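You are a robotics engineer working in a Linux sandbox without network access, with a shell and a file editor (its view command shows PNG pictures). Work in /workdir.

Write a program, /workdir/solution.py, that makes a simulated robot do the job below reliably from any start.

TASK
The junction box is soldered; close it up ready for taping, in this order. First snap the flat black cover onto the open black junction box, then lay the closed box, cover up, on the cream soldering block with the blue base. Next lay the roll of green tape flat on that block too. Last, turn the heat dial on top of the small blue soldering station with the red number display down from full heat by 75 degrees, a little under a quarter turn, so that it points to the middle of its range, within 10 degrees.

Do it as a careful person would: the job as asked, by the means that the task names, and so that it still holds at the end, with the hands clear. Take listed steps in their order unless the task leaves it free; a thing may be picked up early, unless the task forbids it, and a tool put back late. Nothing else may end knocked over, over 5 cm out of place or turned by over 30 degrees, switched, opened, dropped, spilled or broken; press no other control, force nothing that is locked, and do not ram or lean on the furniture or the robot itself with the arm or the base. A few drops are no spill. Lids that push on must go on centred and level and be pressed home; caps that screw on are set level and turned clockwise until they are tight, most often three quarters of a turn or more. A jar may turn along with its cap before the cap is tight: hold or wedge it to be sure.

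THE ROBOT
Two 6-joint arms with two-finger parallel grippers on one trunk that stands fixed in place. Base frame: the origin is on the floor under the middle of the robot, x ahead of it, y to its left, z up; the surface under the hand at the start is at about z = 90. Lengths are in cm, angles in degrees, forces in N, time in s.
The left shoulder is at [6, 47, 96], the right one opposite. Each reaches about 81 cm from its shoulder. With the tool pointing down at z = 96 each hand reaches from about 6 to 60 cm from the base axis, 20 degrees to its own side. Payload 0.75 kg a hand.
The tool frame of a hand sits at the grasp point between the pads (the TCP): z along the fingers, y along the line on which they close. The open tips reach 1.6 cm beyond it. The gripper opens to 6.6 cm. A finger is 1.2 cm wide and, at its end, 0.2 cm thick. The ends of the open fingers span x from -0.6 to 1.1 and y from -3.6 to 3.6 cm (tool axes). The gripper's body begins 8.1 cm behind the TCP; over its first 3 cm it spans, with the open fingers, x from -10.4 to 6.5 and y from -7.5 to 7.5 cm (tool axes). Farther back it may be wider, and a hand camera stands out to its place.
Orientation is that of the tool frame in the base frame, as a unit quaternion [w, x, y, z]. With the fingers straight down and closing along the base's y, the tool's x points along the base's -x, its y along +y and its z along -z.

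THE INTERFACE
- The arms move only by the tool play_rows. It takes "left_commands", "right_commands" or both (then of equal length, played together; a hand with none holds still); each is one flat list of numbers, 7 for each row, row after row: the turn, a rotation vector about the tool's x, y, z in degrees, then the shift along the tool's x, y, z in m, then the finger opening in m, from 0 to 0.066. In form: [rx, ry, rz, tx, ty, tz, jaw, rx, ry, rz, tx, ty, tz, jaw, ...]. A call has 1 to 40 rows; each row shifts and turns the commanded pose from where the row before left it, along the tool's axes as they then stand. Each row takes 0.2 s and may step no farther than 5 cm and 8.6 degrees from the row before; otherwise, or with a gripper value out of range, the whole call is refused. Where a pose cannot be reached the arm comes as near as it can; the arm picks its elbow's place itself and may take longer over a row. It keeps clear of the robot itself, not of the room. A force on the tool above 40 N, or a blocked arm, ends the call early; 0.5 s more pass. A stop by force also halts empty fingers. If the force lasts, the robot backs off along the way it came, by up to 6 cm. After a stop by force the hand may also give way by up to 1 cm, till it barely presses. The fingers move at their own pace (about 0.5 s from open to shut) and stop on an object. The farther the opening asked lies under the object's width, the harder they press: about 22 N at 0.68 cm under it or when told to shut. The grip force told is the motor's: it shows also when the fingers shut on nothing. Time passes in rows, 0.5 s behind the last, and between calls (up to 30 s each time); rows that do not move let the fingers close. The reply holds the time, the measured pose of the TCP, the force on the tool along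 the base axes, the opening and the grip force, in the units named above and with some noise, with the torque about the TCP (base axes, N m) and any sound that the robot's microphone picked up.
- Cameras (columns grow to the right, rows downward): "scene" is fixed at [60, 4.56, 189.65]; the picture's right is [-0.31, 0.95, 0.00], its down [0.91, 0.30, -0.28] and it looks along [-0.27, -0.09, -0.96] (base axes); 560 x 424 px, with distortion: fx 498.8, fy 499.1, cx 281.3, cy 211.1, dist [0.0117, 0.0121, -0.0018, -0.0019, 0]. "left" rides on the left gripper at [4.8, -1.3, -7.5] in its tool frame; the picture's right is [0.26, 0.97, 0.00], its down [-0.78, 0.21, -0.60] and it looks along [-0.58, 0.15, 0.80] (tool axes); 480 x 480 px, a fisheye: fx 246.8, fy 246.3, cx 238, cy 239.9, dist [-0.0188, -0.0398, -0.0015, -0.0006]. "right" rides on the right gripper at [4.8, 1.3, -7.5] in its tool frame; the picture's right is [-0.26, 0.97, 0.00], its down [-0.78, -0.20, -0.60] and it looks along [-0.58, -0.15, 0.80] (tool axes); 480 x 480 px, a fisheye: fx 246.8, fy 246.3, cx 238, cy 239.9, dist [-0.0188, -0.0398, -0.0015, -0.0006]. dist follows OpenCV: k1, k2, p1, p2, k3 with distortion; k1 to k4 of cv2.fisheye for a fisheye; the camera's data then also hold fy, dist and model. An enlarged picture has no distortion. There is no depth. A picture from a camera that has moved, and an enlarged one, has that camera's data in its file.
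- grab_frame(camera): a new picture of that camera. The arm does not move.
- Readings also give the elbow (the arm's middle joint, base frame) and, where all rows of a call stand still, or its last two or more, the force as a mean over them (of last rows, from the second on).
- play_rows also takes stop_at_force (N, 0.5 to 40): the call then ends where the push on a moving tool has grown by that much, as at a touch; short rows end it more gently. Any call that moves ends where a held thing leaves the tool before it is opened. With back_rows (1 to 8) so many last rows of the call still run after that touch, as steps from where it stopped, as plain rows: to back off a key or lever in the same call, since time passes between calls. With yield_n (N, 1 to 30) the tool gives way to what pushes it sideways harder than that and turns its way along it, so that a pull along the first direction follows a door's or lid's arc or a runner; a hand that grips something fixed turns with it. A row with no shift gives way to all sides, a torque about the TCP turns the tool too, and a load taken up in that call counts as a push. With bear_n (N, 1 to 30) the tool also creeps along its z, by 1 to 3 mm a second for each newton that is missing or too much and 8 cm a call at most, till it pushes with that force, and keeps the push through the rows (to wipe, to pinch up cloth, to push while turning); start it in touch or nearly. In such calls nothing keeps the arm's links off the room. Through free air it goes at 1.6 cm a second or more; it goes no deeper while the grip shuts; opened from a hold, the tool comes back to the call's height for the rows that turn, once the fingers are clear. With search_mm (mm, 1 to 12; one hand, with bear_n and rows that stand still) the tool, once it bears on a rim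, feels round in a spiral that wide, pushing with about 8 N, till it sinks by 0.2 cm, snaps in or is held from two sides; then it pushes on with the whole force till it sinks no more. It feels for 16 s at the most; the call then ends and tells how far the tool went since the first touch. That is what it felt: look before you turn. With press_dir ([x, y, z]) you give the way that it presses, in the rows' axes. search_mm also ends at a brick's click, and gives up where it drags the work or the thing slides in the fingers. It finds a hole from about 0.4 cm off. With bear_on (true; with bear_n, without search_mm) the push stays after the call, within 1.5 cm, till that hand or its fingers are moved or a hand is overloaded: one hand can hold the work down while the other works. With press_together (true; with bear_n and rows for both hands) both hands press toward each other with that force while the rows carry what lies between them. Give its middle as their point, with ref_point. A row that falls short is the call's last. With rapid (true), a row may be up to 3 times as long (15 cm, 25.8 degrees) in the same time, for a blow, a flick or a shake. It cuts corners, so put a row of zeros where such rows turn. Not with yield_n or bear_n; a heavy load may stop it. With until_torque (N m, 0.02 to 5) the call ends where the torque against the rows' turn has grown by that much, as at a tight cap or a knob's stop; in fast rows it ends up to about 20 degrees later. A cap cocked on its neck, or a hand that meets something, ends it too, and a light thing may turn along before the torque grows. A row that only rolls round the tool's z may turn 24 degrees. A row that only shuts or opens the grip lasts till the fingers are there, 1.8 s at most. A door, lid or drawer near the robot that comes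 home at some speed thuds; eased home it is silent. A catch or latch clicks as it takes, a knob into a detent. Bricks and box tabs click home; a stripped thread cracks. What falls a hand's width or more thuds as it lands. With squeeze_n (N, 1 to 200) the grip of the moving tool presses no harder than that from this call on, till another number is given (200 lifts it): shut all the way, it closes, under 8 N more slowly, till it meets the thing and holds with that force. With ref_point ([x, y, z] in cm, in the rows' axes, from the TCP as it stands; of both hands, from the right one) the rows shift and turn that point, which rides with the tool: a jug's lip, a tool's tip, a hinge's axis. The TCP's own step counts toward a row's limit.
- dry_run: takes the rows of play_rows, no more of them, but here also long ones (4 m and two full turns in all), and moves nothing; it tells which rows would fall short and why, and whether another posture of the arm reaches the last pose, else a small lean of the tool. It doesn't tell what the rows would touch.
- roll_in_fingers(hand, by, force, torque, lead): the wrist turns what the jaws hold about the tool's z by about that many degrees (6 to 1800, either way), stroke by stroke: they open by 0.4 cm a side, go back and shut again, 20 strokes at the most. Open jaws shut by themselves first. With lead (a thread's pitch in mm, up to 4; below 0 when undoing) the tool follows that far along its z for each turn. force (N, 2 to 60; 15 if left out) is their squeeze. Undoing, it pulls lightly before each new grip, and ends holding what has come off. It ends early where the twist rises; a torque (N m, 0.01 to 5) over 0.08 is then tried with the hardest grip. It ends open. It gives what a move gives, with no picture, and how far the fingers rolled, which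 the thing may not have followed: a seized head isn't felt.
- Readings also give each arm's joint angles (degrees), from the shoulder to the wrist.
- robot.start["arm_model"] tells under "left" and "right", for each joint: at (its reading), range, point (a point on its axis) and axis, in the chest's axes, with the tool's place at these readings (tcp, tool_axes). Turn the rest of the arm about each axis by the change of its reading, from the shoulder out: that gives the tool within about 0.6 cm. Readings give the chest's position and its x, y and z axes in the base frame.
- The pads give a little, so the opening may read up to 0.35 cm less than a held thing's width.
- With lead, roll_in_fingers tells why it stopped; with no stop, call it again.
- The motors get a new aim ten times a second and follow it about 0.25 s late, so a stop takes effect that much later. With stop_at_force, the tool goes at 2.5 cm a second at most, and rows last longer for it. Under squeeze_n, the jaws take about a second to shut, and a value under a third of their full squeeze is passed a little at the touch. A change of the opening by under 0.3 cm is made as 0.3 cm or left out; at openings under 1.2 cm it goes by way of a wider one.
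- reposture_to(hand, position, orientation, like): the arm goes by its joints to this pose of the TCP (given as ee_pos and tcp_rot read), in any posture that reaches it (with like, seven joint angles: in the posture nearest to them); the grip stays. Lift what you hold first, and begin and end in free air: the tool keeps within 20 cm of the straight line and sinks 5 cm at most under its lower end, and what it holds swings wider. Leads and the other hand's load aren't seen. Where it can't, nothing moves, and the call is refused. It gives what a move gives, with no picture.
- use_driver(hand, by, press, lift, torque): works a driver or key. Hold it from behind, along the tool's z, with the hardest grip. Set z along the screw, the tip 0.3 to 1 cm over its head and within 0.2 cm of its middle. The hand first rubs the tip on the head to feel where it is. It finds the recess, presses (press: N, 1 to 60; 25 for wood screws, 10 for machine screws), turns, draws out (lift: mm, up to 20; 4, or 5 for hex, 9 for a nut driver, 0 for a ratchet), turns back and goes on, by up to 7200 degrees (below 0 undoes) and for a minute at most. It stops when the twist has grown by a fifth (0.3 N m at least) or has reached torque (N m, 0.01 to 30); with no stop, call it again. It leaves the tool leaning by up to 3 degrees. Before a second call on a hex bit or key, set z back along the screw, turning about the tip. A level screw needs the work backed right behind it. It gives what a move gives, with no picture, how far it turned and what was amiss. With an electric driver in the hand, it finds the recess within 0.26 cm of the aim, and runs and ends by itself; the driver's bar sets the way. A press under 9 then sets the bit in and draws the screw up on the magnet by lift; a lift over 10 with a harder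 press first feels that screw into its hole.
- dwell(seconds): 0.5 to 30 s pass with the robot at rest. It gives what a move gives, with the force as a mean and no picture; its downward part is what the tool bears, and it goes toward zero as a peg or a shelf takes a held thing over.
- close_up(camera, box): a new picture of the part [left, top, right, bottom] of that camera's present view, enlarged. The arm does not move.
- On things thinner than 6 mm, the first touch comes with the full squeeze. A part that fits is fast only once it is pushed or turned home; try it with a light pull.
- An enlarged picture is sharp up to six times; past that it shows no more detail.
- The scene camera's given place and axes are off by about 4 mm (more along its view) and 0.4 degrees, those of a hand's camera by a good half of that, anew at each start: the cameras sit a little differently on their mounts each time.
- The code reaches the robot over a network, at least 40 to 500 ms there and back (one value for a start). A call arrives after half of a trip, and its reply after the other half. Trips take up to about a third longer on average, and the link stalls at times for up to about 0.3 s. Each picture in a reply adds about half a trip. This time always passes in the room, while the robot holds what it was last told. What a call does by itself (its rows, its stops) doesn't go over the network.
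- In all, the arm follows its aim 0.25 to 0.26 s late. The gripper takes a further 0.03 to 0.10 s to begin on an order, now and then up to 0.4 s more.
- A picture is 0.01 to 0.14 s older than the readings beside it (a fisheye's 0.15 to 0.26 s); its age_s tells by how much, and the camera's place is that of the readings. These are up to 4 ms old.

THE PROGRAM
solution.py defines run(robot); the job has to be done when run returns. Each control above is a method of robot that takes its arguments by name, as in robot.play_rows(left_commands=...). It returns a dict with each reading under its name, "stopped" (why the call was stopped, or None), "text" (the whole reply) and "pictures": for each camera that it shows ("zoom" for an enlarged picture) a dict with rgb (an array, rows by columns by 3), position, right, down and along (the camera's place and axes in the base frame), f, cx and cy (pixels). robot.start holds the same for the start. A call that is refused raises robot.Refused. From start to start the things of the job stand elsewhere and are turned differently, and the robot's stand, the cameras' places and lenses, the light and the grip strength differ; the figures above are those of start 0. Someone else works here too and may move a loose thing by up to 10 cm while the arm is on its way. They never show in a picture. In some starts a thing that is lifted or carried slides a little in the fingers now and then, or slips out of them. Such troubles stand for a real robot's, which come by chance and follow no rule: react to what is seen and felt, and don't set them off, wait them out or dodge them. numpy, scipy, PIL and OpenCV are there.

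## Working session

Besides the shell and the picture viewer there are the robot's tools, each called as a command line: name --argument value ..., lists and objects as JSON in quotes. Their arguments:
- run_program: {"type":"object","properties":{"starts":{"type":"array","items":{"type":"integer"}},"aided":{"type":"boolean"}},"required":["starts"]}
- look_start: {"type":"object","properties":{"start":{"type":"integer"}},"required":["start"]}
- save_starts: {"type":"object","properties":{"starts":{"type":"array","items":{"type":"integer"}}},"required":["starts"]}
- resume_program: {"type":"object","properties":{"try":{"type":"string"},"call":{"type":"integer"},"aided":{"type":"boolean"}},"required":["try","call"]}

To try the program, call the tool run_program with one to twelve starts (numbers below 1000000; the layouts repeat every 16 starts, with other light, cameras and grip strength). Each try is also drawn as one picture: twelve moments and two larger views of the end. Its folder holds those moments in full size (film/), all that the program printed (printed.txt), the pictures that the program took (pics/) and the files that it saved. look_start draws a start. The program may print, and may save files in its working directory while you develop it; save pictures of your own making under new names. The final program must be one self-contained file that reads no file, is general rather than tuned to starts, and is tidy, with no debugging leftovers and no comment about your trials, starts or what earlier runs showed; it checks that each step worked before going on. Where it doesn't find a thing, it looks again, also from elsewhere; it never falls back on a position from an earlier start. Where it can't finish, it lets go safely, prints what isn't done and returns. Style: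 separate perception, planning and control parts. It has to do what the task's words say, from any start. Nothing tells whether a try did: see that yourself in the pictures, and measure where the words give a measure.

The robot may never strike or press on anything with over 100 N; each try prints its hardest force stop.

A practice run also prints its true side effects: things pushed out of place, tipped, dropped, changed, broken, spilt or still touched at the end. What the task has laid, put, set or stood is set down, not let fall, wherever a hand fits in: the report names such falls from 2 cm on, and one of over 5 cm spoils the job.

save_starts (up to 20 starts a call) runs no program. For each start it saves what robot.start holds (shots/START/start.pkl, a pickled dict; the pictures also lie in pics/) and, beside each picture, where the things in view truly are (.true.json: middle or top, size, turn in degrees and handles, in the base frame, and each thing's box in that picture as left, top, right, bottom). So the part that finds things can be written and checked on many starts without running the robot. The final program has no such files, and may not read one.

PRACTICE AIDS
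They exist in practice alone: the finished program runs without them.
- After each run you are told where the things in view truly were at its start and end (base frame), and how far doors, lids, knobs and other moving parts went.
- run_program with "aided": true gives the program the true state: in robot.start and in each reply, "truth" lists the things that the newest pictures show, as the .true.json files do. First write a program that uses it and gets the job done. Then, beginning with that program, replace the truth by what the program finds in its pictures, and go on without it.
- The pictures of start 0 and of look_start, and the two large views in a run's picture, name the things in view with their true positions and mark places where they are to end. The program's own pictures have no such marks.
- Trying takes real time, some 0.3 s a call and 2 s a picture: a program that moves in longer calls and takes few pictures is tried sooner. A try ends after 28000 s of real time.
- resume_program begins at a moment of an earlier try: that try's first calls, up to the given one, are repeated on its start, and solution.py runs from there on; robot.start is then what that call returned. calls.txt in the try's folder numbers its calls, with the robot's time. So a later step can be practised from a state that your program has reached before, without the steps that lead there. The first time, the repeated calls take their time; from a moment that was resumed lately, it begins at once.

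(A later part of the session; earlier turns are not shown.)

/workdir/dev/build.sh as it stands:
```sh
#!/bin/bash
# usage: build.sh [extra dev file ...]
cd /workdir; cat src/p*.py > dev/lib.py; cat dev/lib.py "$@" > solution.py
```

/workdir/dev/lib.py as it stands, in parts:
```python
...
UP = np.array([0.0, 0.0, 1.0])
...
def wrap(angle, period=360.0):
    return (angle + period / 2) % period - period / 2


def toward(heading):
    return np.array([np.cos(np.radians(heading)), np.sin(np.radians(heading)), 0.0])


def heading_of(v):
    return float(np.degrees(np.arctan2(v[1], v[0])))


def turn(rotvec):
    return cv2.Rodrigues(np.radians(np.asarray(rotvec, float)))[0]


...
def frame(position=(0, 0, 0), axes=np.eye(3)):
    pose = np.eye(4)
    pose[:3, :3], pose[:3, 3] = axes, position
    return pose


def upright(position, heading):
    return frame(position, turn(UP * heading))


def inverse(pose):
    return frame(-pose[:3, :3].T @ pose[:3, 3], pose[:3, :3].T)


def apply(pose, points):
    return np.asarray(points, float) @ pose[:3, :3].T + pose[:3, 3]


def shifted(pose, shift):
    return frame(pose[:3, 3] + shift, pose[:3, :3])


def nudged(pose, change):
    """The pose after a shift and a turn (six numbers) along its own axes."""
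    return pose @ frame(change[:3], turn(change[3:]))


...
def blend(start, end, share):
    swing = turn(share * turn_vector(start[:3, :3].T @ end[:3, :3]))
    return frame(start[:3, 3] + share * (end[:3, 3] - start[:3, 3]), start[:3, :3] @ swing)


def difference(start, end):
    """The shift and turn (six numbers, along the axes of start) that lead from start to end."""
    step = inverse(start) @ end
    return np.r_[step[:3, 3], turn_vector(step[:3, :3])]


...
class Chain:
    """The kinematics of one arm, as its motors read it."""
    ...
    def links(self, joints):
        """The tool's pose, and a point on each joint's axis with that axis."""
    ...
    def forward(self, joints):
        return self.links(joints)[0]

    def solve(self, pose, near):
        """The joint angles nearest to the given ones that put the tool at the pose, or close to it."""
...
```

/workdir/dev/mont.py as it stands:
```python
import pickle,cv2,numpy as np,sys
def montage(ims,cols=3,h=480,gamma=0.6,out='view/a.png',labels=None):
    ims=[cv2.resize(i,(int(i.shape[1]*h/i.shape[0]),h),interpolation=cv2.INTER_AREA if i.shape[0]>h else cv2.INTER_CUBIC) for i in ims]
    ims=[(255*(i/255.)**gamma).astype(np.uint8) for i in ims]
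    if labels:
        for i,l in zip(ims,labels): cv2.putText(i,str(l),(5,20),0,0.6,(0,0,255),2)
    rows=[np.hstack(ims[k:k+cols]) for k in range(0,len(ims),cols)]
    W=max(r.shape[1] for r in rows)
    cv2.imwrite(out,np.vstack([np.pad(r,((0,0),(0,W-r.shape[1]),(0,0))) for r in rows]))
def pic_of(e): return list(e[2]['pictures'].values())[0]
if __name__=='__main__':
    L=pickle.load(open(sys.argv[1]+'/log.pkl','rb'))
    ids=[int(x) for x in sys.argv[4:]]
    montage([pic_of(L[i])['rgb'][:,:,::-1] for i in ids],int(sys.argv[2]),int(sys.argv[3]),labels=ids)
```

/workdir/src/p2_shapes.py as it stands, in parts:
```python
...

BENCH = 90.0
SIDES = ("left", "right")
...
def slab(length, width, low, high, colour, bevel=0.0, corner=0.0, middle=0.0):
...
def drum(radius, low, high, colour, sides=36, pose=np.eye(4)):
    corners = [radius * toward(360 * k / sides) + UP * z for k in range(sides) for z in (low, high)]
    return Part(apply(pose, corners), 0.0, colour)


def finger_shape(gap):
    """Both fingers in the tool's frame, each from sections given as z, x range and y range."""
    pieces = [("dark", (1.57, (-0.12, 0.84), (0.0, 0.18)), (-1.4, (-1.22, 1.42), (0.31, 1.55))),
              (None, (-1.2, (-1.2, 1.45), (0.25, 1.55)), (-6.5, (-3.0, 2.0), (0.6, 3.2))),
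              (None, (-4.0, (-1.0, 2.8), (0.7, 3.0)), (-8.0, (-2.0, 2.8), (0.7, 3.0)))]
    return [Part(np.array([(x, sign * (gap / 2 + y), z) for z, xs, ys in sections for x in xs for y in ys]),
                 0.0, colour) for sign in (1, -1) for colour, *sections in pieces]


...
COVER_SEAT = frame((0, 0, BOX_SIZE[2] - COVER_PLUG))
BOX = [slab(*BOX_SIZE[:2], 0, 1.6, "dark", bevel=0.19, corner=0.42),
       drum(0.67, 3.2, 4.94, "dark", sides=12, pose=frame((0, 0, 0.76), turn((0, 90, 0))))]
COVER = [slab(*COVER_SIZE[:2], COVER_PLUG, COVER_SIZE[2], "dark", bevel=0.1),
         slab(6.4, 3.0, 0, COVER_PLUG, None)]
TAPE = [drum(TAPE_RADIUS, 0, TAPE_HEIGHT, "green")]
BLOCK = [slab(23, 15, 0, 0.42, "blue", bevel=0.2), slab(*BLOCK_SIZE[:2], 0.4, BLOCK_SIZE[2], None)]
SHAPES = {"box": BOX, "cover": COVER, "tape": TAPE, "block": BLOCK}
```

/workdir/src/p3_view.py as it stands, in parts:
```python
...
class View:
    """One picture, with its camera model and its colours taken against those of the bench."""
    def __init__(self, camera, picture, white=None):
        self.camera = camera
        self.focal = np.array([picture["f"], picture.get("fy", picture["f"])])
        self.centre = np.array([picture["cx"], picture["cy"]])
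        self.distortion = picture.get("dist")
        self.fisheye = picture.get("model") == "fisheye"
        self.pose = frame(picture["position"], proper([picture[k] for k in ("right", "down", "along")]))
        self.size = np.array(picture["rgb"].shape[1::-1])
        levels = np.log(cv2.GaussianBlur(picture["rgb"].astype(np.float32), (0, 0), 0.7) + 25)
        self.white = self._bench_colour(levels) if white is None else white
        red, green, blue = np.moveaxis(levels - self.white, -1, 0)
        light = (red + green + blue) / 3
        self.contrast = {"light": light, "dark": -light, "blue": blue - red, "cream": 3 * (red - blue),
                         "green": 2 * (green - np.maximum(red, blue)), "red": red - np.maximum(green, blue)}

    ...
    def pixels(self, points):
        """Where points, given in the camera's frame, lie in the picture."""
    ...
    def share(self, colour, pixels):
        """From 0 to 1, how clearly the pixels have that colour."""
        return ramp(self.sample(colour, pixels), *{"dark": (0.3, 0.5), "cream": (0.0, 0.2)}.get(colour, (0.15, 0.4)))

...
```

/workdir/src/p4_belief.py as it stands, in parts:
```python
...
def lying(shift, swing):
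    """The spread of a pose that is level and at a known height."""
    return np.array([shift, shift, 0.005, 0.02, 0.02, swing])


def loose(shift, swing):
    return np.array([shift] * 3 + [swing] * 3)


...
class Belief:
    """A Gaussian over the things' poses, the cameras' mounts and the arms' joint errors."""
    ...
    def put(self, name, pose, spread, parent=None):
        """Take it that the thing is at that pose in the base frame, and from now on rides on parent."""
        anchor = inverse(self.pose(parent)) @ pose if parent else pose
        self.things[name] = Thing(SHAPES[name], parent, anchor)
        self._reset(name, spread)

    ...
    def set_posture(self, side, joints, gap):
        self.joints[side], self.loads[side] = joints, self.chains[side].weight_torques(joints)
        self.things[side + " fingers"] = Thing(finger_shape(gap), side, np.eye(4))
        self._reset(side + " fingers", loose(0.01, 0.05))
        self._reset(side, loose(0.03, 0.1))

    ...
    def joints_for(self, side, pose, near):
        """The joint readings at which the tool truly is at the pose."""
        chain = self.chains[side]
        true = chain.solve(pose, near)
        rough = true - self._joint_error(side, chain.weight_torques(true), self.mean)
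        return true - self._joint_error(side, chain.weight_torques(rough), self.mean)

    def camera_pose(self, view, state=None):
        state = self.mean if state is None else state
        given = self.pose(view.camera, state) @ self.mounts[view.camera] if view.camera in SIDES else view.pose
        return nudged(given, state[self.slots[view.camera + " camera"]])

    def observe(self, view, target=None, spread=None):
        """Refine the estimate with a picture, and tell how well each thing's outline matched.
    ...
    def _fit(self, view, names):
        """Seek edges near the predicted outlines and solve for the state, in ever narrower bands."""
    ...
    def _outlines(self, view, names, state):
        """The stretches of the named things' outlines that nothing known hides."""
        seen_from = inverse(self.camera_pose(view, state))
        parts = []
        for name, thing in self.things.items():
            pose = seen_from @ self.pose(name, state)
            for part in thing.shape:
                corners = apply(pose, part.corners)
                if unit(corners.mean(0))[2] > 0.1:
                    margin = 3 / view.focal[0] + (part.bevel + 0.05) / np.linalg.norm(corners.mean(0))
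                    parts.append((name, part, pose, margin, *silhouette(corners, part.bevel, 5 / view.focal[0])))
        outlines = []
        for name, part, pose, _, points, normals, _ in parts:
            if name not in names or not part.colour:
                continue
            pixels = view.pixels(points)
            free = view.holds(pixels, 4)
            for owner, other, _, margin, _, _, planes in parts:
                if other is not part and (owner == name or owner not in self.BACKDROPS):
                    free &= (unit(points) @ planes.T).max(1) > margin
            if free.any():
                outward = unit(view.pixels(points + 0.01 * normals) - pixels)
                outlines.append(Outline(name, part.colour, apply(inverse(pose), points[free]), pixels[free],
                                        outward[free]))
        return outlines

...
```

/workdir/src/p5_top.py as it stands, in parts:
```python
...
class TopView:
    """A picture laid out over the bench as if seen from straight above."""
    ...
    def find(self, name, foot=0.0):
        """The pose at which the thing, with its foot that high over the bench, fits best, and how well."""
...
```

View /workdir/view/a.png

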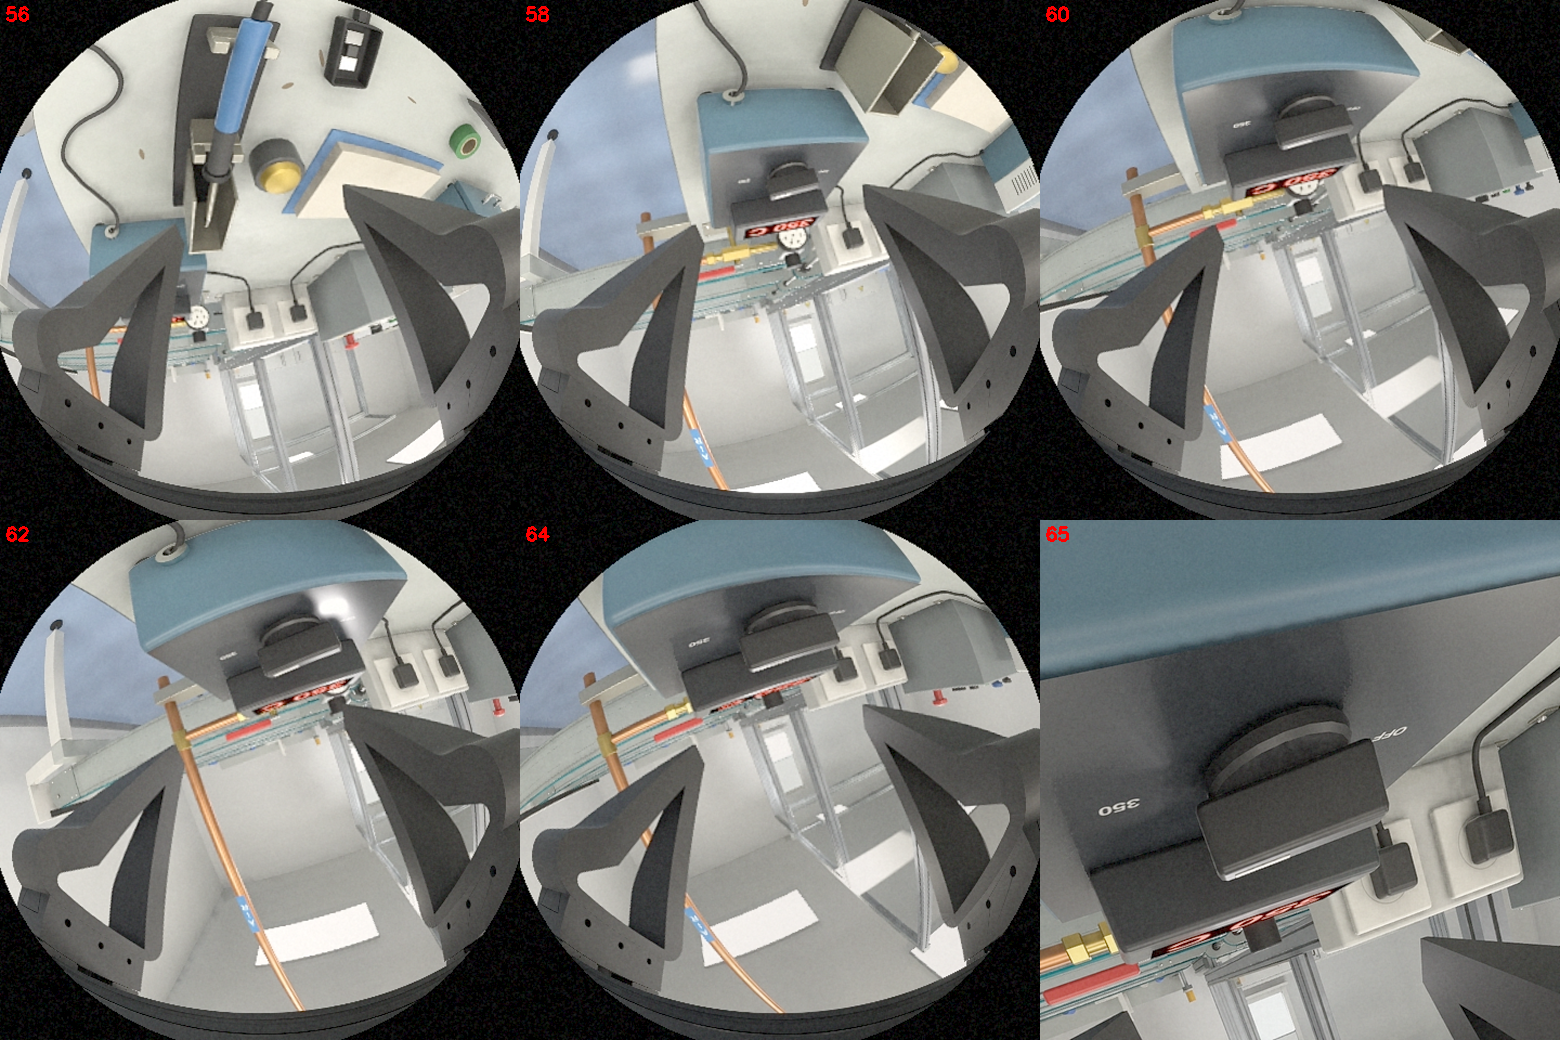

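```bash
cd /workdir && python3 - <<'EOF'
s=open('src/p2_shapes.py').read()
s=s.replace("0.0, colour) for sign in (1, -1) for colour, *sections in pieces]","0.0, colour) for colour, *sections in pieces for sign in (1, -1)]")
s=s.replace('''SHAPES = {"box": BOX, "cover": COVER, "tape": TAPE, "block": BLOCK}''','''STATION = [slab(15, 14, 0, 7.45, "blue", bevel=0.35, middle=3.5), slab(14.3, 13.3, 7.48, 7.5, "grey", middle=3.5),
           slab(4.0, 10.0, 7.5, 10.3, None, middle=6.9), drum(2.8, 7.5, 9.5, None, sides=12),
           slab(2.9, 7.9, 10.3, 10.31, "red", middle=6.9)]
SHAPES = {"box": BOX, "cover": COVER, "tape": TAPE, "block": BLOCK, "station": STATION}''')
open('src/p2_shapes.py','w').write(s)
s=open('src/p4_belief.py').read()
s=s.replace('''        for name, part, pose, _, points, normals, _ in parts:''','''        for rank, (name, part, pose, _, points, normals, _) in enumerate(parts):''')
s=s.replace('''            for owner, other, _, margin, _, _, planes in parts:
                if other is not part and (owner == name or owner not in self.BACKDROPS):''','''            for index, (owner, other, _, margin, _, _, planes) in enumerate(parts):
                hides = (index > rank or other.colour == part.colour) if owner == name else owner not in self.BACKDROPS
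                if hides and index != rank:''')
open('src/p4_belief.py','w').write(s)
s=open('src/p3_view.py').read()
s=s.replace('''"blue": blue - red, "cream": 3 * (red - blue),
                         "green"''','''"blue": blue - red, "grey": red - blue, "cream": 3 * (red - blue),
                         "green"''')
s=s.replace('''{"dark": (0.3, 0.5), "cream": (0.0, 0.2)}''','''{"dark": (0.3, 0.5), "cream": (0.0, 0.2), "grey": (-0.3, -0.15)}''')
open('src/p3_view.py','w').write(s)
EOF
cat > src/p8_control.py <<'EOF'

# ======================================================================================
# Control
# ======================================================================================


class Setback(Exception):
    """A step did not go as planned."""


class Arm:
    """Drives one soft arm to true poses, aiming each joint ahead by the lag that its friction causes."""

    DROOP = np.array([0.0, 0.65, -0.1, 0.2, 0.2, -0.1])
    FRICTION = np.array([0.2, 1.15, 0.5, 0.12, 0.25, 0.2])
    STIFFNESS = np.radians([260, 260, 400, 50, 50, 50])

    def __init__(self, robot, belief, side):
        self.robot, self.belief, self.side, self.chain = robot, belief, side, belief.chains[side]
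        self.lags = np.array([self.DROOP + self.FRICTION, self.DROOP - self.FRICTION])
        self._read(robot.start)
        self.aim, self.jaw = self.joints, min(self.gap, FULL_GAP)

    @property
    def pose(self):
        return self.belief.pose(self.side)

    def _read(self, reply):
        w, x, y, z = reply[self.side + "_tcp_rot"]
        read = frame(reply[self.side + "_ee_pos"], Rotation.from_quat([x, y, z, w]).as_matrix())
        self.joints = self.chain.solve(read, np.array(reply[self.side + "_joint angles"])[Chain.MOVING])
        self.gap, self.reply = reply[self.side + "_finger_gap"], reply
        self.belief.set_posture(self.side, self.joints, self.gap)

    def _play(self, aims, **options):
        poses = [self.chain.forward(aim) for aim in [self.aim, *aims]]
        steps = [difference(a, b) for a, b in zip(poses, poses[1:])]
        for first in range(0, len(steps), 40):
            rows = [[*step[3:], *step[:3] / 100, self.jaw / 100] for step in steps[first:first + 40]]
            self._read(self.robot.play_rows(**{self.side + "_commands": np.ravel(rows).tolist()}, **options))
            self.aim = aims[first + len(rows) - 1]
            trouble = self.reply["stopped"] or next((key for key in self.reply if "out of reach" in key), None)
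            if trouble:
                self.aim = self.joints
                raise Setback(f"the {self.side} arm stopped: {trouble}")

    def _follow(self, path, learn):
        """Lead the joint readings along the path."""
        aims, aim, at, rising, moved = [], self.aim, self.joints, np.zeros(6, int), np.zeros(6, bool)
        for joints in path:
            moving = np.abs(joints - at) > 0.03
            rising, at, moved = np.where(moving, joints > at, rising), np.where(moving, joints, at), moved | moving
            goal = np.where(moving, joints - self.lags[rising, range(6)], aim)
            step = difference(self.chain.forward(aim), self.chain.forward(goal))
            count = int(max(np.linalg.norm(step[:3]) / 4.5, np.linalg.norm(step[3:]) / 8)) + 1
            aims += list(np.linspace(aim, goal, count + 1)[1:])
            aim = goal
        self._play(aims + [aim])
        if learn:
            self.lags[rising, range(6)] += 0.7 * moved * (self.joints - aim - self.lags[rising, range(6)])

    def move(self, *poses, speed=12.0, touching=False):
        """Go through the poses on straight lines, at about that speed in cm/s, and slow down at the end."""
        path, start = [self.joints], self.pose
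        for pose in poses:
            step = difference(start, pose)
            count = int(max(np.linalg.norm(step[:3]) / (0.2 * speed), np.linalg.norm(step[3:]) / 6)) + 1
            shares = list(np.arange(1, count) / count)
            if pose is poses[-1] and count > 1:
                shares += [1 - 0.45 / count, 1 - 0.15 / count]
            for share in shares + [1]:
                path.append(self.belief.joints_for(self.side, blend(start, pose, share), path[-1]))
            start = pose
        self._follow(path[1:], learn=not touching)

    def settle(self, pose, tolerance=0.06):
        for _ in range(5):
            if np.linalg.norm(difference(pose, self.pose)[:3]) < tolerance:
                break
            self.move(pose, speed=4)

    def grip(self, jaw, **options):
        self.jaw = jaw
        self._play([self.aim] * 2, **options)

    def press(self, force, rows=6):
        """From a touch, build up the force (N, base axes) without pushing sideways."""
        torques = self.chain.torques(self.joints, force)
        goal = self.joints - self.lags.mean(0) + torques / self.STIFFNESS
        self._play(list(np.linspace(self.aim, goal, rows + 1)[1:]) + [goal] * 2)

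EOF
sed -i 's/^BENCH = 90.0/BENCH = 90.0\nFULL_GAP = 6.6/' src/p2_shapes.py
cat > dev/rec.py <<'EOF'

import pickle, traceback
np.set_printoptions(precision=2, suppress=True, linewidth=200)
class Rec:
    def __init__(s, robot):
        s._r = robot; s.start = robot.start; s.Refused = robot.Refused; s.log = [('start', {}, robot.start)]
    def __getattr__(s, name):
        f = getattr(s._r, name)
        def g(**kw):
            r = f(**kw); s.log.append((name, kw, r)); return r
        return g
    def note(s, **kw): s.log[-1][2].update(kw)
    def save(s): pickle.dump(s.log, open('log.pkl', 'wb'))
def fm(m): return ' '.join(f"{k.replace(' fingers','F')}:{v.hits}/{v.misses}" for k,v in m.items() if v.hits+v.misses)
def run(robot):
    robot = Rec(robot)
    try: go(robot)
    except Exception: traceback.print_exc(); print(traceback.format_exc()[-600:])
    finally: robot.save()
EOF
cat > dev/e6.py <<'EOF'
def hand_pose(heading, lean, tip):
    axes = turn(UP * heading) @ turn((0, -lean, 0)) @ np.diag([-1., 1, -1])
    return frame(np.array(tip) - axes @ (0.84, 0, 1.57), axes)
def go(robot):
    b = Belief(robot.start); A = {s: Arm(robot, b, s) for s in SIDES}; a = A['left']
    for s, y in (('right', -40), ('left', 40)):
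        A[s].move(hand_pose(0, 0, (21, y, 116)), speed=20)
        pic = dict(robot.grab_frame(camera=s)['pictures'][s]); pic['rgb'] = np.maximum(pic['rgb'], robot.start['pictures'][s]['rgb'])
        v = View(s, pic); b.mean, b.cov, m = b._fit(v, [s + ' fingers']); print(fm(m), b.mean[b.slots[s + ' camera']])
    sv = View('scene', robot.grab_frame(camera='scene')['pictures']['scene']); top = TopView(sv, sv.pose)
    for n in ('box', 'cover', 'tape', 'block'): b.put(n, top.find(n)[0], lying(1.5, 5))
    print(fm(b.observe(sv)))
    def zoom(p, h=36):
        u, v = sv.pixels(apply(inverse(b.camera_pose(sv)), p))
        return View('scene', robot.close_up(camera='scene', box=[max(0,int(u-h)), max(0,int(v-h)), min(560,int(u+h)), min(424,int(v+h))])['pictures']['zoom'], sv.white)
    for n in ('box', 'cover'): print(fm(b.observe(zoom(b.pose(n)[:3, 3]))))
    def look(*x):
        p0 = a.pose; v = View('left', robot.grab_frame(camera='left')['pictures']['left']); m = b.observe(v, *x)
        print(len(robot.log) - 1, fm(m), 'chi %.0f' % b.last_fit[3], difference(p0, a.pose), 'creep', v.pose[:3, 3] - (a.chain.forward(a.joints) @ b.mounts['left'])[:3, 3])
    def to(p, n=3, **k):
        a.move(p, **k); e = [a.pose[:3, 3] - p[:3, 3]]
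        for i in range(n):
            if np.linalg.norm(e[-1]) < 0.05: break
            a.move(p, speed=4); e.append(a.pose[:3, 3] - p[:3, 3])
        print('   err', *e)
    flip = 0 if abs(wrap(heading_of(b.pose('cover')[:3, 0]) + 90)) < 90 else 180
    G = hand_pose(flip, 25, toward(flip) * 0 + UP * 0.1)
    to(shifted(b.pose('cover') @ G, UP * 10), 0); look()
    a.grip(5.2)
    to(shifted(b.pose('cover') @ G, UP * 2), 0); look()
    to(shifted(b.pose('cover') @ G, UP * 1), speed=4)
    to(b.pose('cover') @ G, speed=4); look()
    to(b.pose('cover') @ G, speed=4)
    a.grip(0.0); print('gap', a.gap)
    b.put('cover', b.pose('cover'), loose(0.1, 2), 'left'); look()
    to(shifted(a.pose, UP * 3), 0, speed=6); look('cover', loose(0.1, 2)); print('in hand', difference(G, inverse(b.pose('cover')) @ a.pose))
    seat = min((b.pose('box') @ COVER_SEAT @ upright((0, 0, 0), h) for h in (0, 180)), key=lambda p: abs(wrap(heading_of((p @ G)[:3, 2]) + 50)))
    seat = inverse(b.pose('box')) @ seat
    def goal(up): return shifted(b.pose('box') @ seat @ inverse(b.pose('cover')) @ a.pose, UP * up)
    def rel(): print('   rel', difference(b.pose('box') @ seat, b.pose('cover')), a.reply['left_force'], a.gap, [l for l in a.reply['text'].split('\n') if not l.startswith(('left', 'right', 'chest', 'clock'))])
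    to(goal(2), 0, speed=8); look('cover', loose(0.05, 1))
    to(goal(0.8), speed=4); look('cover', loose(0.02, 0.3)); rel()
    to(goal(0.6), speed=4); rel()
    for u in (0.4, 0.2, 0.0, -0.3):
        to(goal(u), 0, speed=2, touching=True); rel()
    look('cover', loose(0.1, 2)); rel()
    for f in (8, 15, 22, 30):
        a.press(-UP * f); rel()
    look('cover', loose(0.1, 2)); rel()
    a.press(-UP * 0); rel()
    a.grip(5.2); b.put('cover', b.pose('cover'), loose(0.1, 2)); look()
    to(shifted(a.pose, UP * 4), 0, speed=6); look(); rel()
    to(shifted(a.pose, (-8, 12, 6)), 0); look(); zoom(b.pose('box')[:3, 3])
EOF
dev/build.sh dev/rec.py dev/e6.py
```

```text
(no output)
```

run_program --starts '[0]' --aided true

```text
start 0: the program ran to its end; ended at 96 s after 57 calls; force stops 0; side effects: none; picture: runs/009_start0/film.png
truly, at the start (base frame, cm): middle junction box middle [39.9, 0.6, 90.8], turned -167.0 degrees; soldering block top [57.5, 14.7, 92.0], turned -91.0 degrees; insulating tape middle [43.8, 25.3, 90.9], turned 168.0 degrees; soldering heat dial middle [68.0, -15.0, 98.5], turned to 75.0 degrees (shut -75.0, open 75.0); flux dish middle [32.0, 20.0, 91.4], turned -90.0 degrees; middle junction box lid middle [32.0, 4.0, 90.3], turned -90.0 degrees; soldering iron middle [48.8, -8.3, 95.0], turned -90.0 degrees; soldering iron cord middle [40.1, -17.2, 90.8]; soldering iron stand middle [50.8, -8.5, 93.6], turned -90.0 degrees; soldering block middle [57.5, 14.7, 91.0], turned -91.0 degrees; soldering tip cleaner middle [54.5, -1.5, 92.1], turned -90.0 degrees; test button middle [60.5, 37.5, 105.6], slid to -0.0 (shut 0.0, open 0.5); grey bench drawer middle [40.2, 15.0, 73.9], slid to 0.0 (shut 0.0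, open 36.0)
truly, at the end (base frame, cm): middle junction box middle [43.7, 5.8, 90.8], turned -167.0 degrees; soldering block top [57.5, 14.7, 92.0], turned -91.0 degrees; insulating tape middle [43.8, 25.3, 90.9], turned 168.0 degrees; soldering heat dial middle [68.0, -15.0, 98.5], turned to 75.0 degrees (shut -75.0, open 75.0); flux dish middle [32.0, 20.0, 91.4], turned -90.0 degrees; middle junction box lid middle [40.4, 1.0, 90.3], turned 13.0 degrees; soldering iron middle [48.8, -8.3, 95.0], turned -90.0 degrees; soldering block middle [57.5, 14.7, 91.0], turned -91.0 degrees; soldering tip cleaner middle [54.5, -1.5, 92.1], turned -90.0 degrees; grey bench drawer middle [40.2, 15.0, 73.9], slid to 0.0 (shut 0.0, open 36.0); soldering iron stand middle [50.8, -8.5, 93.6], turned -90.0 degrees; soldering iron cord middle [40.1, -17.2, 90.8]; test button middle [60.5, 37.5, 105.6], slid to -0.0 (shut 0.0, open 0.5); cell tester power switch middle [60.5, 43.5, 105.7], turned to 8.0 degrees (shut 8.0, open -8.0); cell tester drawer middle [60.2, 47.5, 93.1], slid to 0.0 (shut 0.0, open 16.5)
truly, parts that move: soldering heat dial turns from -75 (shut) to 75 (open) degrees: 75 at the start, 75 to 75 on the way, 75 at the end; test button slides from 0 (shut) to 5 (open) mm: -0 at the start, -0 to -0 on the way, -0 at the end; grey bench drawer slides from 0 (shut) to 360 (open) mm: 0 at the start, 0 to 0 on the way, 0 at the end; cell tester power switch turns from 8 (shut) to -8 (open) degrees: 8 at the start, 8 to 8 on the way, 8 at the end; cell tester drawer slides from 0 (shut) to 165 (open) mm: 0 at the start, 0 to 0 on the way, 0 at the end
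0.06 -0.06  0.02] [-0.05 -0.05  0.01]
gap 3.81
26 leftF:20/0 box:0/2 cover:71/0 block:1/8 chi 0 [ 0.   -0.01  0.    0.03  0.04  0.  ] creep [ 0.01 -0.1  -0.  ]
   err [ 0.09  0.07 -1.28]
28 leftF:16/0 box:0/14 cover:71/0 block:3/7 chi 0 [ 0.   -0.   -0.    0.01  0.02  0.01] creep [ 0.03 -0.1   0.  ]
in hand [-0.04 -0.02 -0.02 -0.17  0.05  0.12]
   err [-0.16 -0.02 -0.34]
30 leftF:14/0 box:0/31 cover:40/3 block:16/6 chi 1 [ 0.03 -0.1  -0.    0.13  0.08 -0.14] creep [0.01 0.01 0.03]
   err [ 0.02  0.05 -0.32] [-0.04  0.03 -0.52] [-0.03 -0.07 -0.1 ] [ 0.08 -0.05 -0.03]
35 leftF:13/0 box:0/32 cover:41/1 block:19/7 chi 1 [ 0.06 -0.05  0.01  0.04 -0.03 -0.01] creep [-0.    0.01 -0.03]
   rel [-0.05  0.11  0.73  0.19 -0.2   0.07] [12.2, -22.4, 0.7] 3.81 []
   err [ 0.07 -0.01  0.05] [ 0.08 -0.    0.07] [ 0.06  0.1  -0.2 ] [-0.02 -0.08  0.19]
   rel [ 0.03  0.08  0.79  0.16  0.15 -0.15] [1.0, -0.1, -7.8] 3.81 []
   err [ 0.03  0.   -0.53]
   rel [-0.03 -0.01 -0.13 -0.44 -0.04 -0.16] [2.7, -5.6, 6.0] 3.81 []
   err [ 0.02 -0.02 -0.29]
   rel [-0.01  0.02 -0.09  0.05 -0.32  0.08] [12.0, -21.0, -1.3] 3.81 []
   err [ 0.1   0.11 -0.29]
   rel [-0.13 -0.08 -0.29 -0.01  0.37 -0.03] [14.7, -25.9, 1.2] 3.81 []
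   err [0.06 0.05 0.09]
   rel [-0.07 -0.04 -0.21 -0.01  0.15  0.09] [-6.5, 10.3, 1.3] 3.81 []
44 leftF:15/0 box:0/34 cover:29/1 block:20/6 chi 4 [ 0.07 -0.2   0.03  0.23 -0.33 -0.17] creep [ 0.    0.01 -0.01]
   rel [-0.06 -0.08 -0.26  0.6   0.58  0.69] [-6.5, 10.3, 1.3] 3.81 []
   rel [ 0.09 -0.14 -0.65  0.16 -0.11  0.75] [3.9, -7.3, 4.2] 3.81 []
   rel [ 0.23 -0.36 -1.24 -0.13 -0.67  0.79] [-3.0, 5.2, 6.2] 3.81 []
   rel [ 0.23 -0.38 -1.26  0.24 -0.83  0.94] [4.7, -6.6, 18.1] 3.81 []
   rel [ 0.22 -0.39 -1.26  0.39 -0.96  1.14] [12.8, -21.6, 29.2] 3.81 []
49 leftF:13/0 box:0/41 cover:18/0 block:18/8 chi 2 [ 0.    0.01  0.08 -0.06 -0.05  0.1 ] creep [-0.01  0.05 -0.01]
   rel [ 0.22 -0.36 -1.36  0.07 -0.3   0.55] [12.8, -21.6, 29.2] 3.81 []
   rel [ 0.16 -0.34 -1.29  0.17 -0.05  0.43] [6.8, -13.7, 3.5] 3.81 []
52 leftF:32/0 box:1/50 cover:18/0 block:19/10 chi 1 [ 0.01  0.    0.01 -0.01  0.   -0.01] creep [0.01 0.03 0.01]
   err [0.07 0.1  0.23]
54 leftF:30/0 box:1/46 cover:22/0 block:28/2 chi 3 [-0.    0.01  0.   -0.06 -0.17  0.15] creep [-0.    0.03 -0.  ]
   rel [ 0.11 -0.36 -1.34  0.    1.04  0.33] [-0.9, 0.6, -7.5] 5.2 []
   err [-0.18  0.43  0.02]
56 leftF:29/0 box:15/7 tape:16/0 block:8/13 chi 119 [-0.12 -0.09 -0.23  0.59 -0.22 -1.32] creep [0.02 0.03 0.  ]
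```

```bash
cd /workdir && head -20 runs/009_start0/printed.txt; cat > dev/j1.py <<'EOF'
from util import *
def joint_log(run,side):
    L=pickle.load(open(run+'/log.pkl','rb')); st=L[0][2]; c=Chain(st,side)
    def meas(r):
        q=r[side+'_tcp_rot']; P=frame(r[side+'_ee_pos'],Rotation.from_quat([*q[1:],q[0]]).as_matrix())
        return P,c.solve(P,np.array(r[side+'_joint angles'])[Chain.MOVING])
    P,q=meas(st); a=q.copy(); out=[]
    for i,(n,kw,r) in enumerate(L):
        if n in('play_rows','dwell') and side+'_ee_pos' in r:
            aims=[]
            for row in np.reshape(kw.get(side+'_commands',[]),(-1,7)):
                P=nudged(P,np.r_[row[3:6]*100,row[:3]]); a=c.solve(P,a); aims.append(a)
            M,q=meas(r); out.append((i,r['clock'],np.array(aims),a,q,r))
            if r['stopped']: P,a=M,q
    return out
if __name__=='__main__':
    out=joint_log(sys.argv[1],sys.argv[2]); 
    for p,o in zip(out,out[1:]):
        if len(sys.argv)>3 and not int(sys.argv[3])<=o[0]<=int(sys.argv[4]): continue
        print(o[0],'%.1f'%o[1],len(o[2]),'dA',(o[3]-p[3])[[0,1,2,4]],'dq',(o[4]-p[4])[[0,1,2,4]],'lag',(o[4]-o[3])[[0,1,2,4]])
EOF
python3 dev/j1.py runs/009_start0 left
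```

```text
rightF:48/0 [-0.1  -0.06  0.16 -0.05 -0.02 -0.12]
leftF:44/0 [-0.04  0.34 -0.05 -0.11  0.05 -0.11]
rightF:4/0 box:19/0 tape:20/0 block:70/0
box:122/1 cover:60/0
box:70/0 cover:120/0
   err [ 0.16 -0.05 -0.01]
9 leftF:32/2 rightF:6/0 box:48/0 cover:57/0 block:20/0 chi 9 [-0.47  0.    0.04 -1.22 -0.35  2.11] creep [ 0.02 -0.12  0.01]
   err [-0.05 -0.46  0.56]
12 leftF:31/0 rightF:2/1 box:0/29 cover:79/0 block:3/6 chi 5 [ 0.11 -0.13 -0.04 -0.24 -0.26 -0.07] creep [ 0.01 -0.11 -0.03]
   err [-0.12 -0.02  0.1 ] [-0.24  0.18 -0.19] [ 0.02 -0.04  0.02]
   err [ 0.23 -0.16  0.32] [ 0.09 -0.08  0.03] [0.02 0.03 0.04] [0.04 0.04 0.04]
20 leftF:39/0 box:0/13 cover:86/0 block:1/8 chi 1 [ 0.04 -0.   -0.01 -0.   -0.02  0.02] creep [ 0.02 -0.11 -0.02]
   err [ 0.07 -0.    0.05] [-0.05 -0.07  0.02] [-0.06 -0.06  0.02] [-0.05 -0.05  0.01]
gap 3.81
26 leftF:20/0 box:0/2 cover:71/0 block:1/8 chi 0 [ 0.   -0.01  0.    0.03  0.04  0.  ] creep [ 0.01 -0.1  -0.  ]
   err [ 0.09  0.07 -1.28]
28 leftF:16/0 box:0/14 cover:71/0 block:3/7 chi 0 [ 0.   -0.   -0.    0.01  0.02  0.01] creep [ 0.03 -0.1   0.  ]
in hand [-0.04 -0.02 -0.02 -0.17  0.05  0.12]
   err [-0.16 -0.02 -0.34]
30 leftF:14/0 box:0/31 cover:40/3 block:16/6 chi 1 [ 0.03 -0.1  -0.    0.13  0.08 -0.14] creep [0.01 0.01 0.03]
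3 6.9 11 dA [-26.76 -41.57  25.18  14.42] dq [-27.22 -42.06  25.88  13.66] lag [-0.47 -0.52  0.74 -0.79]
8 20.4 21 dA [ 29.61  48.63 -16.47 -50.73] dq [ 30.07  48.68 -16.9  -49.89] lag [-0.01 -0.46  0.32  0.05]
10 23.0 2 dA [0. 0. 0. 0.] dq [ 0.05  0.06 -0.14 -0.13] lag [ 0.04 -0.4   0.17 -0.08]
11 25.2 7 dA [ -0.87   2.52  12.14 -12.33] dq [ -0.81   2.26  11.7  -12.26] lag [ 0.1  -0.67 -0.27 -0.02]
13 28.4 5 dA [-0.18  1.22  0.66 -0.78] dq [-0.09  0.95  1.21 -1.17] lag [ 0.19 -0.94  0.28 -0.4 ]
14 29.6 2 dA [-0.16  0.24 -0.43  0.61] dq [-0.18  0.3  -0.06  0.85] lag [ 0.17 -0.88  0.65 -0.16]
15 30.8 2 dA [-0.03  0.03 -0.22 -0.3 ] dq [-0.05  0.35 -0.95  0.4 ] lag [ 0.15 -0.56 -0.08  0.54]
16 32.6 5 dA [ 0.    0.52  1.3  -2.12] dq [ 0.03  0.29  1.21 -2.64] lag [ 0.19 -0.79 -0.17  0.01]
17 33.7 2 dA [-0.    0.1   0.24  0.58] dq [-0.05  0.21  0.21  0.11] lag [ 0.14 -0.68 -0.19 -0.45]
18 34.9 2 dA [-0.   -0.93  0.09  0.12] dq [-0.11  0.01 -0.1   0.6 ] lag [ 0.03  0.26 -0.38  0.03]
19 36.0 2 dA [ 0.23 -0.06  0.16 -0.5 ] dq [ 0.1  -0.07  0.08 -0.2 ] lag [-0.1   0.24 -0.46  0.33]
21 38.6 2 dA [ 0.   -0.    0.05 -0.13] dq [ 0.02 -0.02  0.06 -0.29] lag [-0.08  0.22 -0.45  0.17]
22 39.8 2 dA [0.   0.96 0.02 0.36] dq [-0.07  0.14 -0.11  0.31] lag [-0.15 -0.6  -0.58  0.12]
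23 40.9 2 dA [ 0.01 -0.94  0.1  -0.3 ] dq [ 0.16 -0.03 -0.02 -0.04] lag [-0.    0.31 -0.7   0.38]
24 42.2 2 dA [-0.24 -0.05  0.11 -0.13] dq [-0.02 -0.    0.    0.  ] lag [ 0.22  0.36 -0.81  0.51]
25 43.5 2 dA [0. 0. 0. 0.] dq [-0.12  0.01 -0.03  0.04] lag [ 0.1   0.37 -0.84  0.55]
27 47.2 6 dA [-0.   -2.03 -3.89  5.21] dq [-0.02 -0.63 -2.88  4.48] lag [ 0.09  1.76  0.16 -0.18]
29 53.9 21 dA [  8.4   26.14 -43.01  29.73] dq [  8.28  23.8  -42.58  29.57] lag [-0.03 -0.58  0.59 -0.35]
31 56.8 5 dA [-0.39  0.12  2.86 -2.63] dq [-0.26  0.44  1.42 -1.73] lag [ 0.11 -0.26 -0.85  0.56]
32 58.0 2 dA [ 0.23 -1.93  0.06 -0.07] dq [ 0.14  0.04  0.37 -0.3 ] lag [ 0.01  1.71 -0.53  0.33]
33 59.1 2 dA [-0.16 -0.26 -1.28  0.8 ] dq [-0.06  0.05 -0.95  0.66] lag [ 0.12  2.02 -0.2   0.19]
34 60.3 2 dA [-0.   -0.29  1.08 -0.66] dq [-0.1  -0.19  0.24 -0.36] lag [ 0.02  2.12 -1.04  0.49]
36 62.6 2 dA [ 0.12 -0.13  0.57 -0.3 ] dq [0.03 0.03 0.15 0.02] lag [-0.07  2.29 -1.46  0.81]
37 63.7 2 dA [ 0.05 -0.17  0.38 -0.24] dq [-0.03 -0.1   0.14 -0.13] lag [-0.14  2.36 -1.7   0.92]
38 64.9 2 dA [ 0.07 -0.1   0.28 -0.15] dq [ 0.04 -0.06  0.67 -0.34] lag [-0.17  2.39 -1.31  0.73]
39 66.0 2 dA [ 0.04 -0.05 -1.57  0.81] dq [ 0.14 -0.17 -0.43  0.14] lag [-0.07  2.28 -0.16  0.07]
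40 67.8 5 dA [-0.27  2.74  1.71 -1.02] dq [-0.09  0.62  0.58 -0.56] lag [ 0.11  0.16 -1.29  0.53]
41 68.9 2 dA [-0.   -2.6   0.31 -0.35] dq [-0.11 -0.26  0.32 -0.37] lag [ 0.    2.51 -1.28  0.5 ]
42 70.1 2 dA [ 0.21  0.04  0.31 -0.32] dq [ 0.09 -0.32  1.16 -0.89] lag [-0.12  2.14 -0.43 -0.06]
43 71.3 2 dA [ 0.    2.74 -0.83  0.24] dq [-0.    0.18 -0.54  0.43] lag [-0.12 -0.42 -0.14  0.13]
45 74.9 8 dA [-0.13 -0.39  0.98 -0.15] dq [-0.03  0.37 -0.08  0.27] lag [-0.02  0.34 -1.2   0.55]
46 77.2 8 dA [-0.03  1.24  0.24  0.35] dq [-0.1  -0.12  1.2  -0.63] lag [-0.08 -1.03 -0.23 -0.44]
47 79.6 8 dA [-0.1   0.74  1.51 -0.57] dq [-0.09 -0.3   0.55 -0.5 ] lag [-0.08 -2.07 -1.2  -0.37]
48 81.9 8 dA [-0.09  0.7   0.91 -0.37] dq [-0.06 -0.07  0.1  -0.07] lag [-0.04 -2.84 -2.01 -0.07]
50 85.3 8 dA [-0.06 -3.82 -1.25 -0.48] dq [ 0.02 -0.09  0.14 -0.24] lag [ 0.03  0.88 -0.61  0.17]
51 87.5 2 dA [0. 0. 0. 0.] dq [-0.01 -0.02  0.06 -0.04] lag [ 0.03  0.86 -0.55  0.14]
53 90.7 7 dA [-0.   -2.05 -6.96  6.64] dq [-0.03 -1.01 -6.12  6.36] lag [-0.    1.89  0.28 -0.15]
55 94.4 10 dA [  1.75 -33.58  44.32  -7.68] dq [  1.73 -34.18  43.65  -7.6 ] lag [-0.02  1.3  -0.39 -0.07]
```

```bash
cd /workdir && cat > dev/e7.py <<'EOF'
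def hand_pose(heading, lean, tip):
    axes = turn(UP * heading) @ turn((0, -lean, 0)) @ np.diag([-1., 1, -1])
    return frame(np.array(tip) - axes @ (0.84, 0, 1.57), axes)
def go(robot):
    b = Belief(robot.start); A = {s: Arm(robot, b, s) for s in SIDES}; a = A['left']
    A['right'].move(hand_pose(0, 0, (21, -40, 116)), speed=20)
    P = hand_pose(-45, 25, (40, 8, 100)); a.move(P)
    for i in range(12): a._play([a.aim] * 2)
    for i in range(12): robot.play_rows(left_commands=[0,0,0,0,0,0,0.066] * 2)
    for i in range(16): a._play([a.aim + np.array([0.02 * (-1) ** i, 0, 0, 0, 0, 0])] * 2)
    for j, d, n in ((1, 0.2, 20), (1, -0.2, 20), (2, 0.15, 14), (2, -0.15, 14), (0, 0.06, 12), (0, -0.06, 12)):
        for i in range(n): a._play([a.aim + d * np.eye(6)[j]] * 2)
EOF
dev/build.sh dev/rec.py dev/e7.py
```

```text
(no output)
```

run_program --starts '[1]' --aided true

```text
start 1: the program ran to its end; ended at 189 s after 134 calls; force stops 0; side effects: none; picture: runs/010_start1/film.png
truly, at the start (base frame, cm): middle junction box middle [40.3, 1.4, 90.8], turned -131.0 degrees; soldering block top [54.0, 14.0, 92.0], turned -92.0 degrees; insulating tape middle [39.9, 18.7, 90.9], turned -178.0 degrees; soldering heat dial middle [68.0, -15.0, 98.5], turned to 75.0 degrees (shut -75.0, open 75.0); middle junction box lid middle [32.0, 4.0, 90.3], turned -90.0 degrees; flux dish middle [32.0, 20.0, 91.4], turned -90.0 degrees; soldering iron cord middle [40.1, -17.2, 90.8]; soldering iron middle [48.7, -8.3, 95.0], turned -90.0 degrees; soldering iron stand middle [50.7, -8.5, 93.6], turned -90.0 degrees; soldering block middle [54.0, 14.0, 91.0], turned -92.0 degrees; soldering tip cleaner middle [54.5, -1.5, 92.1], turned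 -90.0 degrees; grey bench drawer middle [40.2, 15.0, 73.9], slid to 0.0 (shut 0.0, open 36.0); test button middle [60.5, 37.5, 105.6], slid to -0.0 (shut 0.0, open 0.5)
truly, at the end (base frame, cm): middle junction box middle [40.3, 1.4, 90.8], turned -131.0 degrees; soldering block top [54.0, 14.0, 92.0], turned -92.0 degrees; insulating tape middle [39.9, 18.7, 90.9], turned -178.0 degrees; soldering heat dial middle [68.0, -15.0, 98.5], turned to 75.0 degrees (shut -75.0, open 75.0); middle junction box lid middle [32.0, 4.0, 90.3], turned -90.0 degrees; flux dish middle [32.0, 20.0, 91.4], turned -90.0 degrees; soldering block middle [54.0, 14.0, 91.0], turned -92.0 degrees; soldering iron middle [48.7, -8.3, 95.0], turned -90.0 degrees; soldering tip cleaner middle [54.5, -1.5, 92.1], turned -90.0 degrees; soldering iron stand middle [50.7, -8.5, 93.6], turned -90.0 degrees; soldering iron cord middle [40.1, -17.2, 90.8]; grey bench drawer middle [40.2, 15.0, 73.9], slid to 0.0 (shut 0.0, open 36.0); test button middle [60.5, 37.5, 105.6], slid to -0.0 (shut 0.0, open 0.5); soldering station middle [71.5, -15.0, 95.1], turned -90.0 degrees; cell tester cord middle [81.7, 21.2, 90.8]
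truly, parts that move: soldering heat dial turns from -75 (shut) to 75 (open) degrees: 75 at the start, 75 to 75 on the way, 75 at the end; grey bench drawer slides from 0 (shut) to 360 (open) mm: 0 at the start, 0 to 0 on the way, 0 at the end; test button slides from 0 (shut) to 5 (open) mm: -0 at the start, -0 to -0 on the way, -0 at the end; cell tester drawer slides from 0 (shut) to 165 (open) mm: 0 at the start, 0 to 0 on the way, 0 at the end
```

```bash
cd /workdir && cat > dev/j2.py <<'EOF'
from j1 import *
out=joint_log(sys.argv[1],'left')[1:]; st=pickle.load(open(sys.argv[1]+'/log.pkl','rb'))[0][2]; c=Chain(st,'left')
A=np.array([o[3] for o in out]); Q=np.array([o[4] for o in out]); T=[]
for o in out:
    tool,p,ax=c.links(o[4]); T.append(c.torques(o[4],np.array(o[5]['left_force']))+ax@np.array(o[5]['left_moment']))
T=np.array(T); K=np.radians([260,260,400,50,50,20])
W=1500; im=np.full((1080,W,3),255,np.uint8)
for j in range(6):
    ys=[A[:,j],Q[:,j],Q[:,j]-T[:,j]/K[j]]; lo,hi=np.min(ys),np.max(ys)
    for y,col in zip(ys,[(0,0,0),(0,0,255),(0,170,0)]):
        pts=np.c_[np.linspace(10,W-10,len(y)),180*j+170-160*(y-lo)/(hi-lo)].astype(np.int32); cv2.polylines(im,[pts],False,col,1,cv2.LINE_AA)
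    cv2.putText(im,f'j{j} range {hi-lo:.2f}',(5,180*j+15),0,0.5,(255,0,0))
cv2.imwrite('view/a.png',im); print(out[20][5]['text'])
EOF
python3 dev/j2.py runs/010_start1
```

```text
clock: 33.8
left_ee_pos: [40.07, 8.12, 101.21]
left_tcp_rot: [0.197, 0.37, 0.904, -0.081]
left_force: [-1.9, 2.6, 1.3]
left_mean force: [-2.03, 2.4, 1.3]
left_moment: [0.13, 0.04, 0.05]
left_finger_gap: 6.6
left_grasp_force: 0.1
left_joint angles: [49.5, 15.4, 0.0, 82.2, -2.4, 58.0, 5.8]
left_elbow: [14.9, 36.6, 123.31]
right_ee_pos: [21.24, -40.52, 118.28]
right_tcp_rot: [0.017, 0.003, 1.0, 0.011]
right_force: [1.4, 0.1, 0.6]
right_mean force: [1.72, 1.02, 0.73]
right_moment: [-0.05, -0.05, -0.06]
right_finger_gap: 6.6
right_grasp_force: 0.1
right_joint angles: [22.5, -32.1, 0.0, 95.1, 0.5, 114.9, 23.1]
right_elbow: [-4.09, -51.21, 124.6]
left joints allow a turn about the tool's z of: [180.0, -170.0]
chest position: [0.01, 0.01, 96.01]
chest axes: [[1.0, 0.0, 0.0], [0.0, 1.0, 0.0], [0.0, 0.0, 1.0]]
```

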